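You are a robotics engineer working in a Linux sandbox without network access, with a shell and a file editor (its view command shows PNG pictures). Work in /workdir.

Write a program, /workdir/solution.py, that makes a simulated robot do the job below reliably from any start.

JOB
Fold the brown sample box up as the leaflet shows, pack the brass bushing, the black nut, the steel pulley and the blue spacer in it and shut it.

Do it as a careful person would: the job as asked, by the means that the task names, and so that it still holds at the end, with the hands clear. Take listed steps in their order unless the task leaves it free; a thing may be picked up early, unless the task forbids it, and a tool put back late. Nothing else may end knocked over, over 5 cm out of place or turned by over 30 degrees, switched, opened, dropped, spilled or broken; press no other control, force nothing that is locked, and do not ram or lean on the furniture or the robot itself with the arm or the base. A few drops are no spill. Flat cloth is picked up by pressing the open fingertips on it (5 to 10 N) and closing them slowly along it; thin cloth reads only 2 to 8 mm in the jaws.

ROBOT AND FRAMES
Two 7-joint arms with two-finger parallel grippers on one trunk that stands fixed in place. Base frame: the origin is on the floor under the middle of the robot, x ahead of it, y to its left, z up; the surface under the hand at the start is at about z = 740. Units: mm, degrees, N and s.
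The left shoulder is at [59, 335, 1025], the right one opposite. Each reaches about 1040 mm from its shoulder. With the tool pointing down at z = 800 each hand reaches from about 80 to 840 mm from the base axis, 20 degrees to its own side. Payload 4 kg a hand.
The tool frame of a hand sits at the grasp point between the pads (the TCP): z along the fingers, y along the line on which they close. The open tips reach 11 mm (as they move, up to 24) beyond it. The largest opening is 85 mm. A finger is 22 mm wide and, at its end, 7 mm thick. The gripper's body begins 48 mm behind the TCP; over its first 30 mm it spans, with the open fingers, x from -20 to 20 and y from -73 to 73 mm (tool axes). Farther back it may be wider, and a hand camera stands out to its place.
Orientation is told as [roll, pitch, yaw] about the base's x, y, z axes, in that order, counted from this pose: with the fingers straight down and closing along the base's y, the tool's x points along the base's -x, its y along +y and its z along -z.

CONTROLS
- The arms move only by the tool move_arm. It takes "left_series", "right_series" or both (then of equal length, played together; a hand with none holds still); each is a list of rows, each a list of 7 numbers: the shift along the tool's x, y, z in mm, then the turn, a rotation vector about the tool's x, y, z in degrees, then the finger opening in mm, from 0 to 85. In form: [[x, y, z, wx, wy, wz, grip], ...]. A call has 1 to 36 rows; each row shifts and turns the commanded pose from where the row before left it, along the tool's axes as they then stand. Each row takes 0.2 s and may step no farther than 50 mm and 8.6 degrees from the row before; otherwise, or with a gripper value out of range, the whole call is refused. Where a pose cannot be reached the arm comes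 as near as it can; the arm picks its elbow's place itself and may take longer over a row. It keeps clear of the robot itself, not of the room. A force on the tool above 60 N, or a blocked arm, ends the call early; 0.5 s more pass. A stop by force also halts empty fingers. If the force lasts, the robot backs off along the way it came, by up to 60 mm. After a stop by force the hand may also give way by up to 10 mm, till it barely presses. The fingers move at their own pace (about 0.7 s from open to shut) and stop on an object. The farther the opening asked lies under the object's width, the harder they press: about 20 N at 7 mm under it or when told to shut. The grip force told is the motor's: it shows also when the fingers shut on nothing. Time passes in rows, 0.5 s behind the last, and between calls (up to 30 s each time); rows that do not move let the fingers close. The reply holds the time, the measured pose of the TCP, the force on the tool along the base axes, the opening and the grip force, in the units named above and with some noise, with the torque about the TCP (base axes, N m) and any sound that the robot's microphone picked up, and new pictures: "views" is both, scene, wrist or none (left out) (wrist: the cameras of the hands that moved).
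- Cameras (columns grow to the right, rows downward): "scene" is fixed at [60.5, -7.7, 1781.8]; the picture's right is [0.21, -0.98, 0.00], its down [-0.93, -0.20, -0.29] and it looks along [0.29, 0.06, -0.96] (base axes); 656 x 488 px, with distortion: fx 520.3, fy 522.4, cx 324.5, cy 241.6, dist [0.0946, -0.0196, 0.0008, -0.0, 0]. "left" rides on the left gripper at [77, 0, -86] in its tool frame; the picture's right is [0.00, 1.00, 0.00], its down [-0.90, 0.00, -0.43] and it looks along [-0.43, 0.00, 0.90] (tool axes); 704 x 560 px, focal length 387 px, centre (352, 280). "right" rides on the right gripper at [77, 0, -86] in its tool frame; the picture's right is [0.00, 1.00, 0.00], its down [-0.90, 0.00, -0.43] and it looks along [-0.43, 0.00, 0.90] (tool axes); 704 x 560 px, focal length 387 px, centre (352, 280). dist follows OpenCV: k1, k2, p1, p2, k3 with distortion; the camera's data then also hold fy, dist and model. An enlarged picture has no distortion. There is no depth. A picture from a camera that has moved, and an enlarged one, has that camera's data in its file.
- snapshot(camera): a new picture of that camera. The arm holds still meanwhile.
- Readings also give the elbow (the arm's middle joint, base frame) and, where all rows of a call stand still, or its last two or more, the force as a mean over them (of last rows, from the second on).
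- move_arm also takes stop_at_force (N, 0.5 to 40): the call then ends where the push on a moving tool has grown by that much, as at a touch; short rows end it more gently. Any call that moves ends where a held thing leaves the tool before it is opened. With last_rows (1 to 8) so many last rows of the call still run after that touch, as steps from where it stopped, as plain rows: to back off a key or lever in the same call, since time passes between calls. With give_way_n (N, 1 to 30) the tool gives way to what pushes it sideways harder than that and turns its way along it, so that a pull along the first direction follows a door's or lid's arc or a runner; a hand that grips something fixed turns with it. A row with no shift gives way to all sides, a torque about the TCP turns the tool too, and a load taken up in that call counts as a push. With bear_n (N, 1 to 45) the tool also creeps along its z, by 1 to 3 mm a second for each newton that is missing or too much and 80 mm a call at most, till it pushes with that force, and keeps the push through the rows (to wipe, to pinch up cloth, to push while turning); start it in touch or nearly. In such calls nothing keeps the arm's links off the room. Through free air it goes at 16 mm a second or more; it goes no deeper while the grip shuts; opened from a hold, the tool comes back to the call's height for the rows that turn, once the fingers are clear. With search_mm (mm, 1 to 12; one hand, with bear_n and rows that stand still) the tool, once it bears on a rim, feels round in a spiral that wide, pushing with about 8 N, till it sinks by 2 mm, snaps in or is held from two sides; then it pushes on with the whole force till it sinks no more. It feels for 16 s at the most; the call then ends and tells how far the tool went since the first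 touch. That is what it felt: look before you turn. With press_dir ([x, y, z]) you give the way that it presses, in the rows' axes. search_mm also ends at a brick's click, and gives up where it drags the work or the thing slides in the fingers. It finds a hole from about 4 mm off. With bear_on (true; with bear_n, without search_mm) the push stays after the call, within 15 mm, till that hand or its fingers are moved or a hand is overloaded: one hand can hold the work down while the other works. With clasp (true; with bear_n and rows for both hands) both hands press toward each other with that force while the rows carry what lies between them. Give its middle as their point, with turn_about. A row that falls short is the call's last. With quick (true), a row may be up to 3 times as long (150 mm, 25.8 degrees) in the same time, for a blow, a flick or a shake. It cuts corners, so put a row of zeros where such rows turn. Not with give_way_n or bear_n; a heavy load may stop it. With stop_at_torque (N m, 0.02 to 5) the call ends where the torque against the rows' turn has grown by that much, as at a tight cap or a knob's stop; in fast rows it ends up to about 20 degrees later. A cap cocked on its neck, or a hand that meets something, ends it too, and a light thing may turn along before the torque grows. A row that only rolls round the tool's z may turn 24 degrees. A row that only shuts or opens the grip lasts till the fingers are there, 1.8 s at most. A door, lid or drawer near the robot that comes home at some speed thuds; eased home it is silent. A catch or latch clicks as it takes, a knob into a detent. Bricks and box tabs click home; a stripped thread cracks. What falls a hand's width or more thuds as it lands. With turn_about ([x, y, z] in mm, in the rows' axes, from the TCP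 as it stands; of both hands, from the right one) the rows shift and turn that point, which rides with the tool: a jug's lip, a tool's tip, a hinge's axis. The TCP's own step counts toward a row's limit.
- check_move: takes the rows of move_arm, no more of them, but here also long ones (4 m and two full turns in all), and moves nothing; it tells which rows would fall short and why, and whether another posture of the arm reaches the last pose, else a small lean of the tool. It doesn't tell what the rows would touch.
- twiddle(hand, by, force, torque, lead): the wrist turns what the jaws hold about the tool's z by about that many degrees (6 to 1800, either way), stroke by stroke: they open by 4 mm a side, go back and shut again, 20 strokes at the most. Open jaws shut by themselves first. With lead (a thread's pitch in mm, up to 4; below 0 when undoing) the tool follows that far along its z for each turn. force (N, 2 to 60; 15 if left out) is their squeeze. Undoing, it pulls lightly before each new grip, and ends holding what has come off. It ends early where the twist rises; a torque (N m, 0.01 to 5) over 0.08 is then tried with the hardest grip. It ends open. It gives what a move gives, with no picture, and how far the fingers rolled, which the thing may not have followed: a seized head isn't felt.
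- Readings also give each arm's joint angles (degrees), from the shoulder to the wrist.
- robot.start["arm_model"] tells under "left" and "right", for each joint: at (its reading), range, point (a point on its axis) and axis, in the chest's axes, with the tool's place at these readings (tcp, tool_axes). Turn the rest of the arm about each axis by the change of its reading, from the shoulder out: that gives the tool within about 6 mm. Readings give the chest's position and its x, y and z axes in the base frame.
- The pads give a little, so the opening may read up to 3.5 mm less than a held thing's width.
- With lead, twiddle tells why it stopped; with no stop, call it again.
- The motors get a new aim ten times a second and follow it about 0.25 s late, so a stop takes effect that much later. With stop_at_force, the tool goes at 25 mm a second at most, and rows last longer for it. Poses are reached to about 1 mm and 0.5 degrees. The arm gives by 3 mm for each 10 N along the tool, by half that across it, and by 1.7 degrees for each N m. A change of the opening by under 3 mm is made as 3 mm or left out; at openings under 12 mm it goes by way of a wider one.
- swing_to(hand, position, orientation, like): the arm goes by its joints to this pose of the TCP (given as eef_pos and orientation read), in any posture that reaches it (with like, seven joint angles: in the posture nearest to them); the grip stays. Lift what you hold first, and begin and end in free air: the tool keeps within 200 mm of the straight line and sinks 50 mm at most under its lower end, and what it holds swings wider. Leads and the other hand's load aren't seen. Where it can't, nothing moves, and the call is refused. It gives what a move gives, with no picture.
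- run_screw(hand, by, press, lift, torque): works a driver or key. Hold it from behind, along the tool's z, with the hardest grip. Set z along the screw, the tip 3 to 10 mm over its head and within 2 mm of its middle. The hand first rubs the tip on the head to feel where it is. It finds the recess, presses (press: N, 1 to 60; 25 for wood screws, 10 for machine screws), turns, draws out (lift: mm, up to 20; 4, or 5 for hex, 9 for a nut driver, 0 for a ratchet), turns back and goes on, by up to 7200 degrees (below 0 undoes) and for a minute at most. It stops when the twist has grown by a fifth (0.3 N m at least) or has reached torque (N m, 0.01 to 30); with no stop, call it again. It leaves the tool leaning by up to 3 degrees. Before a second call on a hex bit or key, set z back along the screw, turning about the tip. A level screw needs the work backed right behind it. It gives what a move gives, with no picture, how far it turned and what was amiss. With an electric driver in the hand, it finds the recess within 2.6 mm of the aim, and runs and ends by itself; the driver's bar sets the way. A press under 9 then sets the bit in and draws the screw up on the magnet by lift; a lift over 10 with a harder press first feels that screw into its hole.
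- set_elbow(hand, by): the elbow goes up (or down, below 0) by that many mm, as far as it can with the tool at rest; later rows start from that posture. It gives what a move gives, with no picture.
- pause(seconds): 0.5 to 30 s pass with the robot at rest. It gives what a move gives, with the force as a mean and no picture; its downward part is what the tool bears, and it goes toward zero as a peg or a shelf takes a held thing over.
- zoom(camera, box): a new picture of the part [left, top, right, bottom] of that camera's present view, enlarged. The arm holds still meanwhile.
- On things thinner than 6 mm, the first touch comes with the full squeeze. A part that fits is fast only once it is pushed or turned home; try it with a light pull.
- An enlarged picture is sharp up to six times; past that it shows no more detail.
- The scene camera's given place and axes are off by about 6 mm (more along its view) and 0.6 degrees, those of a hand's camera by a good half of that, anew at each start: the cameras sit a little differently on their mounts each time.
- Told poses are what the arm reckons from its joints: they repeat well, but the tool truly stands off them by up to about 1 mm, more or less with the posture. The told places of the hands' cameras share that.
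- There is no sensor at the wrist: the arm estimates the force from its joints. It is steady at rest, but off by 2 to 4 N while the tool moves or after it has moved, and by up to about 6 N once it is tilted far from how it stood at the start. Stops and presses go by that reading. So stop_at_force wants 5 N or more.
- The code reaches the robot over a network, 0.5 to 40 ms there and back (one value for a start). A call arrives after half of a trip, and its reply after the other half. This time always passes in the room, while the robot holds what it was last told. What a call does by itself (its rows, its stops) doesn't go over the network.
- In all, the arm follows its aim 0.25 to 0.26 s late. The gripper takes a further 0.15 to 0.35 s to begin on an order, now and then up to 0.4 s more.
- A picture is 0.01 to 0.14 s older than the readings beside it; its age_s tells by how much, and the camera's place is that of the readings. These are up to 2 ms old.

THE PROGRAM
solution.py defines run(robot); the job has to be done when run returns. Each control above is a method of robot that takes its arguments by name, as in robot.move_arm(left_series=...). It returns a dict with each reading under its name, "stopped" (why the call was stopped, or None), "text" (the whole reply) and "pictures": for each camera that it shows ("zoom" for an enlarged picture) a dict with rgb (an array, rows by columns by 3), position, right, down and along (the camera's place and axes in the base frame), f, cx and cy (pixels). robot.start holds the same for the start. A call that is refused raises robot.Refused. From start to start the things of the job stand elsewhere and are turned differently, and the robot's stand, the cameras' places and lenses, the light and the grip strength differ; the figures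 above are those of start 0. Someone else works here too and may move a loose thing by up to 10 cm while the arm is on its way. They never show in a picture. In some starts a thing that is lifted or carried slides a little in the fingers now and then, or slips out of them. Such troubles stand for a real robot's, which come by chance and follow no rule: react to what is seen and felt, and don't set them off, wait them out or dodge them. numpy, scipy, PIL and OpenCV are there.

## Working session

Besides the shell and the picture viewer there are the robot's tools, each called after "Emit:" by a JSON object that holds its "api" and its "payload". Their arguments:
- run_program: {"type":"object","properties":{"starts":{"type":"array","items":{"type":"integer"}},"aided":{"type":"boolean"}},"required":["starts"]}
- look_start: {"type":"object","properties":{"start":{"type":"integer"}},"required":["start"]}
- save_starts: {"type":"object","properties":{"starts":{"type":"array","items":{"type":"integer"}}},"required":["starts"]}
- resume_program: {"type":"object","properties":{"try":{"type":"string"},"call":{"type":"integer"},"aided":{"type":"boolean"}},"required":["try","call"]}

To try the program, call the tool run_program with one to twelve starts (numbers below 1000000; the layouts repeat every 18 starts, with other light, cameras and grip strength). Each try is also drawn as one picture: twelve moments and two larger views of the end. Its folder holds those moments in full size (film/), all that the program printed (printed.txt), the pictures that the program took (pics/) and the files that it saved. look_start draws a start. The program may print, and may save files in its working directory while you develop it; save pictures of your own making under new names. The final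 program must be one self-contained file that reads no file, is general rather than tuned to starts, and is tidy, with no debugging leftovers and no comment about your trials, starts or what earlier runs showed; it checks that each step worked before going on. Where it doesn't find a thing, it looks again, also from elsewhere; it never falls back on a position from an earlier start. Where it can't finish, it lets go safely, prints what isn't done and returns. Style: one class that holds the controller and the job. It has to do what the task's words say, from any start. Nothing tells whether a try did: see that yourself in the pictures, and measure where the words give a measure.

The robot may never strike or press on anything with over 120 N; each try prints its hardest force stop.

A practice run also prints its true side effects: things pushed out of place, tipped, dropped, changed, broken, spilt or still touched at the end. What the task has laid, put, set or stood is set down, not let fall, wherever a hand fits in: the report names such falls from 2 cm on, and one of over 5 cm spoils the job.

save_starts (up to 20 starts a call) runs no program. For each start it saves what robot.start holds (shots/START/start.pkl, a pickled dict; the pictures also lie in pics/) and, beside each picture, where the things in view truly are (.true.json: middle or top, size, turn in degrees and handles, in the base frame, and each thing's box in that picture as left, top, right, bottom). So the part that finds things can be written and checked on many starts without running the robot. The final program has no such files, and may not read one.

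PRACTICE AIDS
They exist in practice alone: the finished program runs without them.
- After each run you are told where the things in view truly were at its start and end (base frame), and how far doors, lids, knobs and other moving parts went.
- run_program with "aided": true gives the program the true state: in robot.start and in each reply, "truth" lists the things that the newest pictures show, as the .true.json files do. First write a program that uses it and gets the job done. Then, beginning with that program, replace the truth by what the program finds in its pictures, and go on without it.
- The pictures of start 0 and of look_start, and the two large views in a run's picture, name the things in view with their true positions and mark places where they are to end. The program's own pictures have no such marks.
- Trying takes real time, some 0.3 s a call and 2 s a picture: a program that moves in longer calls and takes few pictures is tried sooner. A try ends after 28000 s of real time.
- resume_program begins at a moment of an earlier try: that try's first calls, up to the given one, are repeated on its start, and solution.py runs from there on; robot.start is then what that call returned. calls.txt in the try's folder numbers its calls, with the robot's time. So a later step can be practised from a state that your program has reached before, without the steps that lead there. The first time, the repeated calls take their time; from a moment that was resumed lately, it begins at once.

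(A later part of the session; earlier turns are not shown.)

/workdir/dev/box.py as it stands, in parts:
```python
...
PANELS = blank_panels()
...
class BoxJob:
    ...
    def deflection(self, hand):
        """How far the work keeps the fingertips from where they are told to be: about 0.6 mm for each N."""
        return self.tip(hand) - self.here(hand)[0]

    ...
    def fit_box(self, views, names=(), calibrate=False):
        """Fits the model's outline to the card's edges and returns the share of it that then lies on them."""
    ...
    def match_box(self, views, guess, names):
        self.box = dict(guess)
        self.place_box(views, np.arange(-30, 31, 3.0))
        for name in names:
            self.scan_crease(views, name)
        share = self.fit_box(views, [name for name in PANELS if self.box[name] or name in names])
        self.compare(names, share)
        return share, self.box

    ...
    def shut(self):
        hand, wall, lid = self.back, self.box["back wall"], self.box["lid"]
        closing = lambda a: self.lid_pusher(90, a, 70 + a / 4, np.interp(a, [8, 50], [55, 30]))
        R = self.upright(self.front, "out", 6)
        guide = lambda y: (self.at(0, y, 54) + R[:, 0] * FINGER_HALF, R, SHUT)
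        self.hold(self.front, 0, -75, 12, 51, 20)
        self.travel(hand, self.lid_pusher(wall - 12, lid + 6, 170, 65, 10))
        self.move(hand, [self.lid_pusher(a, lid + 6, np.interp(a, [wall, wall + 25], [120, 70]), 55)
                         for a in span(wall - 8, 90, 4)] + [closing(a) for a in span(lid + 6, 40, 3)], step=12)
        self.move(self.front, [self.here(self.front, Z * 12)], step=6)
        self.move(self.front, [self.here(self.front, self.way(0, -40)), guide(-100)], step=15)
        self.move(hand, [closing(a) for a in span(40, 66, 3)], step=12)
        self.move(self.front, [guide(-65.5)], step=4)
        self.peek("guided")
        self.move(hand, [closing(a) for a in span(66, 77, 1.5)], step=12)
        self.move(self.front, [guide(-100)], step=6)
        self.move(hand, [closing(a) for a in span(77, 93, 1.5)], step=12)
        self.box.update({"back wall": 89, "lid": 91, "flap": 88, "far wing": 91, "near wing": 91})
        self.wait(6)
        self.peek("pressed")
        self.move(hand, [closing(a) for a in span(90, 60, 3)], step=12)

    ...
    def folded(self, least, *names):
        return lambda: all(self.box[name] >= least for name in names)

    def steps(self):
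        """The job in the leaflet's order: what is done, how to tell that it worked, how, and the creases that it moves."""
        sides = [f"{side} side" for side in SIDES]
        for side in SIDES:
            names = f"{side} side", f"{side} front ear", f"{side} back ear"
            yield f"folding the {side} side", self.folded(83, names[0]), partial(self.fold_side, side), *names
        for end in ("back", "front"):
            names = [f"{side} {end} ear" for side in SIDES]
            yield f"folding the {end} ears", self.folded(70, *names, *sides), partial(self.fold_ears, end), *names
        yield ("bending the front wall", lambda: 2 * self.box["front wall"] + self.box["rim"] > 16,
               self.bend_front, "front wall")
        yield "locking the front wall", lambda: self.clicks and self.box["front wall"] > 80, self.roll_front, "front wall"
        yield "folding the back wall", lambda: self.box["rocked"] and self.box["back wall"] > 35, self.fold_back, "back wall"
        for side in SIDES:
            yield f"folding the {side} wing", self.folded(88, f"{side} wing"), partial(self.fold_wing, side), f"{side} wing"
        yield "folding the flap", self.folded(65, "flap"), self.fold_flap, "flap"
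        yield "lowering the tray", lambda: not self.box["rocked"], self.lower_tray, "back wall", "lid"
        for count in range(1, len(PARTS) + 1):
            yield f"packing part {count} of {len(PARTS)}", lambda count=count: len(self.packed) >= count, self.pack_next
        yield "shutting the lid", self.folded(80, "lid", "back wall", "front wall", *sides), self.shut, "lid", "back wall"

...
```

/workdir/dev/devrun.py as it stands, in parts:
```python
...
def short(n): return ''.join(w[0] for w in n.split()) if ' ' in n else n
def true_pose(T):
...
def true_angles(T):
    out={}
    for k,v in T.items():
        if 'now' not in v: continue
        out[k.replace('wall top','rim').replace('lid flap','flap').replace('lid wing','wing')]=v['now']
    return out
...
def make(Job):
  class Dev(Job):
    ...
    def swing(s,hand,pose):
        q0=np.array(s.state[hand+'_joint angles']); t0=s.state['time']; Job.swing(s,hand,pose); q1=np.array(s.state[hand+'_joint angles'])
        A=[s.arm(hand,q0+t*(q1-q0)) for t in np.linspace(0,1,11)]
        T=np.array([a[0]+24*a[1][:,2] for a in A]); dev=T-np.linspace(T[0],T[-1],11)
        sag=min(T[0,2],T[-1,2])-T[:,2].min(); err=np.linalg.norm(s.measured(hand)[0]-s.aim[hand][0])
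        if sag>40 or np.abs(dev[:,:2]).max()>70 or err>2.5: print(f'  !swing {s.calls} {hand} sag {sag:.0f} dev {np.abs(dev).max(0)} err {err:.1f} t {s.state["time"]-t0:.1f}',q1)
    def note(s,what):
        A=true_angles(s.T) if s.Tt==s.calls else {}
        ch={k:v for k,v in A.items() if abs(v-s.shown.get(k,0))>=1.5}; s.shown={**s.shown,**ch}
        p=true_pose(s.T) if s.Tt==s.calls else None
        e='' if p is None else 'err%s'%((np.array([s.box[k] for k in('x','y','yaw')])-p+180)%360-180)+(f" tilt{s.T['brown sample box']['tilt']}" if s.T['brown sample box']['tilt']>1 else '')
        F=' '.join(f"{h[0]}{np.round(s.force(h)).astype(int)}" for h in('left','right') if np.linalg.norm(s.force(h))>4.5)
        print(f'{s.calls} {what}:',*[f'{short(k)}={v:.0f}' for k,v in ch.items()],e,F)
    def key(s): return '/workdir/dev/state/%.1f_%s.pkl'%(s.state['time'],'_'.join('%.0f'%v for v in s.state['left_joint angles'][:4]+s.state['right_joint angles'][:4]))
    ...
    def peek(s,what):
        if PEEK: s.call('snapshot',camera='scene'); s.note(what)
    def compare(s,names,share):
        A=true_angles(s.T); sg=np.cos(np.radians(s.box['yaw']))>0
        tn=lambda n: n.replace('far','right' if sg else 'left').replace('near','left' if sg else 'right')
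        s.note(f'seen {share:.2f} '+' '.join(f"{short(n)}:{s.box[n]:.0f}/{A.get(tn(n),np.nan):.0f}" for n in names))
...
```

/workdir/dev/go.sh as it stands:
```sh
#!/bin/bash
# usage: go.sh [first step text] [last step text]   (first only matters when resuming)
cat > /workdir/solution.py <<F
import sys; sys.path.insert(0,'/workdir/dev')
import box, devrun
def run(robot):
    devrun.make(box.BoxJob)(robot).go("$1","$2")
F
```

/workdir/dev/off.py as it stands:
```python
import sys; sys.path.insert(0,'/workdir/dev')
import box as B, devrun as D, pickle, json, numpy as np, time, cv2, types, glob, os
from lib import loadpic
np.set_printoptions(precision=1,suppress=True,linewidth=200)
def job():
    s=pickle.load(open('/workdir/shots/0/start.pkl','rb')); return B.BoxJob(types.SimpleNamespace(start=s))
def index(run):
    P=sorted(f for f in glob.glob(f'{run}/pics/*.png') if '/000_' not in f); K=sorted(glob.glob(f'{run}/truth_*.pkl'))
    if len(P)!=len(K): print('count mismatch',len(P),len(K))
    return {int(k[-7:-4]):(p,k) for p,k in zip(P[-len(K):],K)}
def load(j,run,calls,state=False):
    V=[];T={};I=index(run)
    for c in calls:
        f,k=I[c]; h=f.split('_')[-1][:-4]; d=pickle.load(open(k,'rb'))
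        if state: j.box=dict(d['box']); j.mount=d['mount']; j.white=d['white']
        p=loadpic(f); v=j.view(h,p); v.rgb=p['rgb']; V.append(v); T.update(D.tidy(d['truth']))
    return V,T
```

View /workdir/pics/a.png

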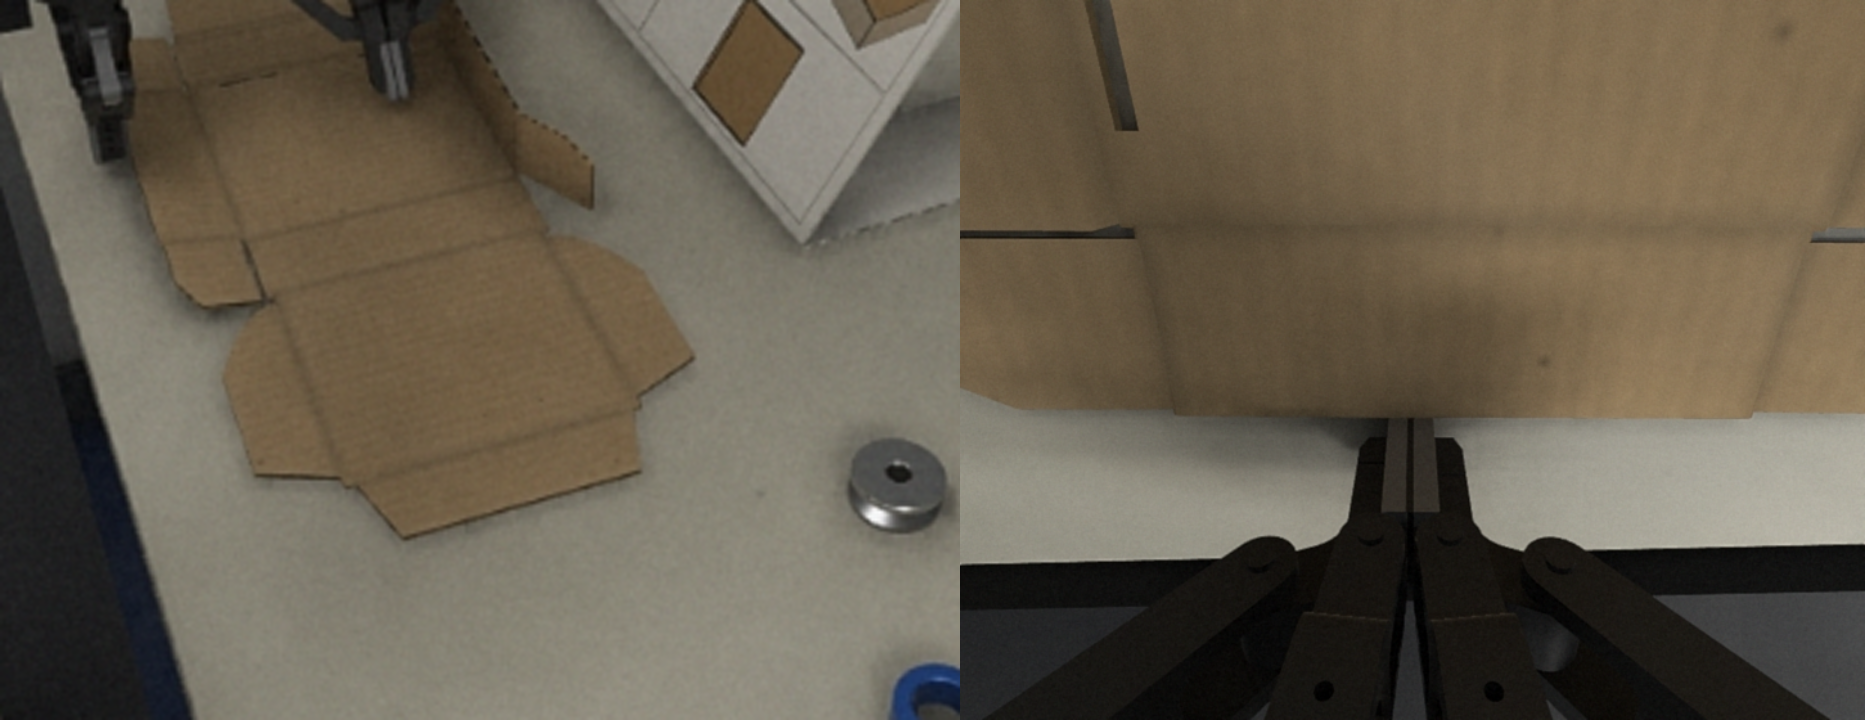

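```bash
cd /workdir/dev; python - <<'E'
s=open('box.py').read()
old='''        share = self.fit_box(views, [name for name in PANELS if self.box[name] or name in names])
        self.compare(names, share)
'''
new='''        kept = {name: self.box[name] for name in PANELS if name not in names}
        share = self.fit_box(views, [name for name in PANELS if self.box[name] or name in names])
        self.box.update(kept)
        self.compare(names, share)
'''
assert old in s; s=s.replace(old,new)
s=s.replace('''partial(self.fold_ears, end), *names
''','''partial(self.fold_ears, end), *names, *sides
''')
s=s.replace('''               self.bend_front, "front wall")''','''               self.bend_front, "front wall", "rim")''')
s=s.replace('''self.roll_front, "front wall"
''','''self.roll_front, "front wall", *sides
''')
s=s.replace('''self.shut, "lid", "back wall"''','''self.shut, "lid", "back wall", *sides''')
open('box.py','w').write(s)
E
sed -n '/def steps/,/def run/p' box.py; cat > t13.py <<'E'
from off import *
j=job(); j.note=lambda w:0; j.compare=lambda *a:0
S=['far side','near side']
for run,cs,names in (('057_start2',(293,294),['far front ear','near front ear']+S),('057_start2',(267,268),['far back ear','near back ear']+S),('057_start2',(334,335),['front wall','rim']),('057_start2',(600,601),['lid','back wall']+S),
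    ('057_start13',(214,215),['far front ear','near front ear']+S),('057_start13',(234,235),['front wall','rim']),('057_start13',(255,256),['front wall','rim']),('057_start13',(305,306),['front wall']+S),('057_start13',(541,542),['lid','back wall']+S),
    ('057_start8',(195,196),['front wall','rim']),('057_start8',(216,217),['front wall','rim']),('057_start8',(245,246),['front wall']+S),('057_start8',None,['lid','back wall']+S)):
    run='/workdir/runs/'+run
    if cs is None: cs=sorted(index(run))[-2:]
    V,T=load(j,run,cs,True); A=D.true_angles(T)
    for k in B.PANELS:
        if abs(j.box[k])>200: j.box[k]=90.
    sh,b=j.match_box(V,dict(j.box),names); p=D.true_pose(T)
    print(cs,round(sh,2),None if p is None else (np.array([b[k] for k in('x','y','yaw')])-p+180)%360-180,{D.short(k):round(float(b[k])) for k in names},{D.short(k):round(v) for k,v in A.items() if abs(v)>2})
E
python t13.py
```

```text
    def steps(self):
        """The job in the leaflet's order: what is done, how to tell that it worked, how, and the creases that it moves."""
        sides = [f"{side} side" for side in SIDES]
        for side in SIDES:
            names = f"{side} side", f"{side} front ear", f"{side} back ear"
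            yield f"folding the {side} side", self.folded(83, names[0]), partial(self.fold_side, side), *names
        for end in ("back", "front"):
            names = [f"{side} {end} ear" for side in SIDES]
            yield f"folding the {end} ears", self.folded(70, *names, *sides), partial(self.fold_ears, end), *names, *sides
        yield ("bending the front wall", lambda: 2 * self.box["front wall"] + self.box["rim"] > 16,
               self.bend_front, "front wall", "rim")
        yield "locking the front wall", lambda: self.clicks and self.box["front wall"] > 80, self.roll_front, "front wall", *sides
        yield "folding the back wall", lambda: self.box["rocked"] and self.box["back wall"] > 35, self.fold_back, "back wall"
        for side in SIDES:
            yield f"folding the {side} wing", self.folded(88, f"{side} wing"), partial(self.fold_wing, side), f"{side} wing"
        yield "folding the flap", self.folded(65, "flap"), self.fold_flap, "flap"
        yield "lowering the tray", lambda: not self.box["rocked"], self.lower_tray, "back wall", "lid"
        for count in range(1, len(PARTS) + 1):
            yield f"packing part {count} of {len(PARTS)}", lambda count=count: len(self.packed) >= count, self.pack_next
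        yield "shutting the lid", self.folded(80, "lid", "back wall", "front wall", *sides), self.shut, "lid", "back wall", *sides

    def run(self):
(293, 294) 0.99 [ 1.   1.1 -0.1] {'ffe': 87, 'nfe': 97, 'fs': 35, 'ns': 86} {'rfe': 94, 'lfe': 88, 'rs': 86}
(267, 268) 0.97 [ 0.7  1.  -0.2] {'fbe': 91, 'nbe': 90, 'fs': 85, 'ns': 86} {'rfe': -30, 'rs': 85, 'lfe': -30, 'ls': 85, 'rbe': 93}
(334, 335) 1.0 [ 0.8  1.  -0.2] {'fw': 2, 'rim': 14} {'rfe': 94, 'rim': 18, 'lfe': 88, 'rs': 86, 'rbe': 93}
(600, 601) 0.96 [-0.1  1.7  0. ] {'lid': 86, 'bw': 86, 'fs': 31, 'ns': 91} {'rim': 87, 'flap': 91, 'rfe': 90, 'fw': 89, 'iw': 92, 'lid': 86, 'rw': 93, 'rs': 90, 'lw': 113, 'lfe': 146, 'rbe': 89}
(214, 215) 0.98 [ 0.7  0.1 -0.1] {'ffe': 94, 'nfe': 97, 'fs': 86, 'ns': 87} {'rfe': 91, 'lfe': 93, 'rs': 86, 'ls': 86}
(234, 235) 0.97 [ 0.7  0.3 -0.3] {'fw': 1, 'rim': 4} {'rfe': 91, 'lfe': 93, 'rim': 9, 'rs': 86, 'ls': 86}
(255, 256) 0.97 [ 0.8  0.4 -0.3] {'fw': 13, 'rim': 8} {'rfe': 91, 'rim': 14, 'lfe': 93, 'fw': 10, 'rs': 86, 'ls': 86}
(305, 306) 0.98 [ 0.2  0.2 -0.1] {'fw': 90, 'fs': 91, 'ns': 91} {'rim': 87, 'rfe': 90, 'fw': 89, 'iw': 92, 'lfe': 90, 'rs': 90, 'ls': 91}
(541, 542) 0.92 [ 0.9  0.  -0.4] {'lid': 89, 'bw': 88, 'fs': 91, 'ns': 90} {'rim': 87, 'rfe': 90, 'flap': 88, 'fw': 89, 'iw': 92, 'lid': 92, 'lfe': 90, 'rw': 93, 'rs': 90, 'lw': 94, 'ls': 90}
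(195, 196) 0.99 [ 0.4  0.5 -0. ] {'fw': 0, 'rim': 5} {'rfe': 93, 'lfe': 92, 'rim': 7, 'rs': 84, 'ls': 84}
(216, 217) 0.99 [ 0.8 -0.  -0.1] {'fw': 10, 'rim': 20} {'rfe': 93, 'rim': 14, 'fw': 9, 'lfe': 91, 'rs': 84, 'ls': 84}
(245, 246) 0.99 [ 0.1  0.2 -0.3] {'fw': 90, 'fs': 90, 'ns': 89} {'rim': 83, 'rfe': 90, 'fw': 89, 'iw': 96, 'lfe': 90, 'rs': 89, 'ls': 89}
[504, 505] 1.0 [0.6 0.3 0.1] {'lid': 90, 'bw': 86, 'fs': 90, 'ns': 90} {'rim': 83, 'rfe': 90, 'flap': 88, 'fw': 89, 'iw': 96, 'lid': 91, 'rw': 92, 'lfe': 90, 'rs': 90, 'lw': 94, 'ls': 90, 'rbe': 90}
```

```bash
cd /workdir/dev; python - <<'E'
s=open('box.py').read()
old='''        yield "shutting the lid", self.folded(80, "lid", "back wall", "front wall", *sides), self.shut, "lid", "back wall", *sides
'''
new='''        yield "shutting the lid", self.folded(83, "lid", "back wall", *sides), self.shut, "lid", "back wall", *sides
'''
assert old in s; s=s.replace(old,new)
s=s.replace('''        self.peek("pressed")
''','''        self.note(f"pressed {self.deflection(hand)}")
''')
open('box.py','w').write(s)
s=open('devrun.py').read()
s=s.replace("if sag>40 or np.abs(dev[:,:2]).max()>70 or err>2.5","if sag>40 or np.abs(dev[:,:2]).max()>110 or err>2.5")
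s=s.replace("        print(f'{s.calls} {what}:',","        if what.startswith('confirm') and float(what.split()[1])>0.9 and float(what.split()[2])<1.5 and not ch: return\n        if not what.startswith('seen'): e=''\n        print(f'{s.calls} {what}:',")
open('devrun.py','w').write(s)
E
ls PEEK 2>/dev/null; ./go.sh
```

```text
(no output)
```

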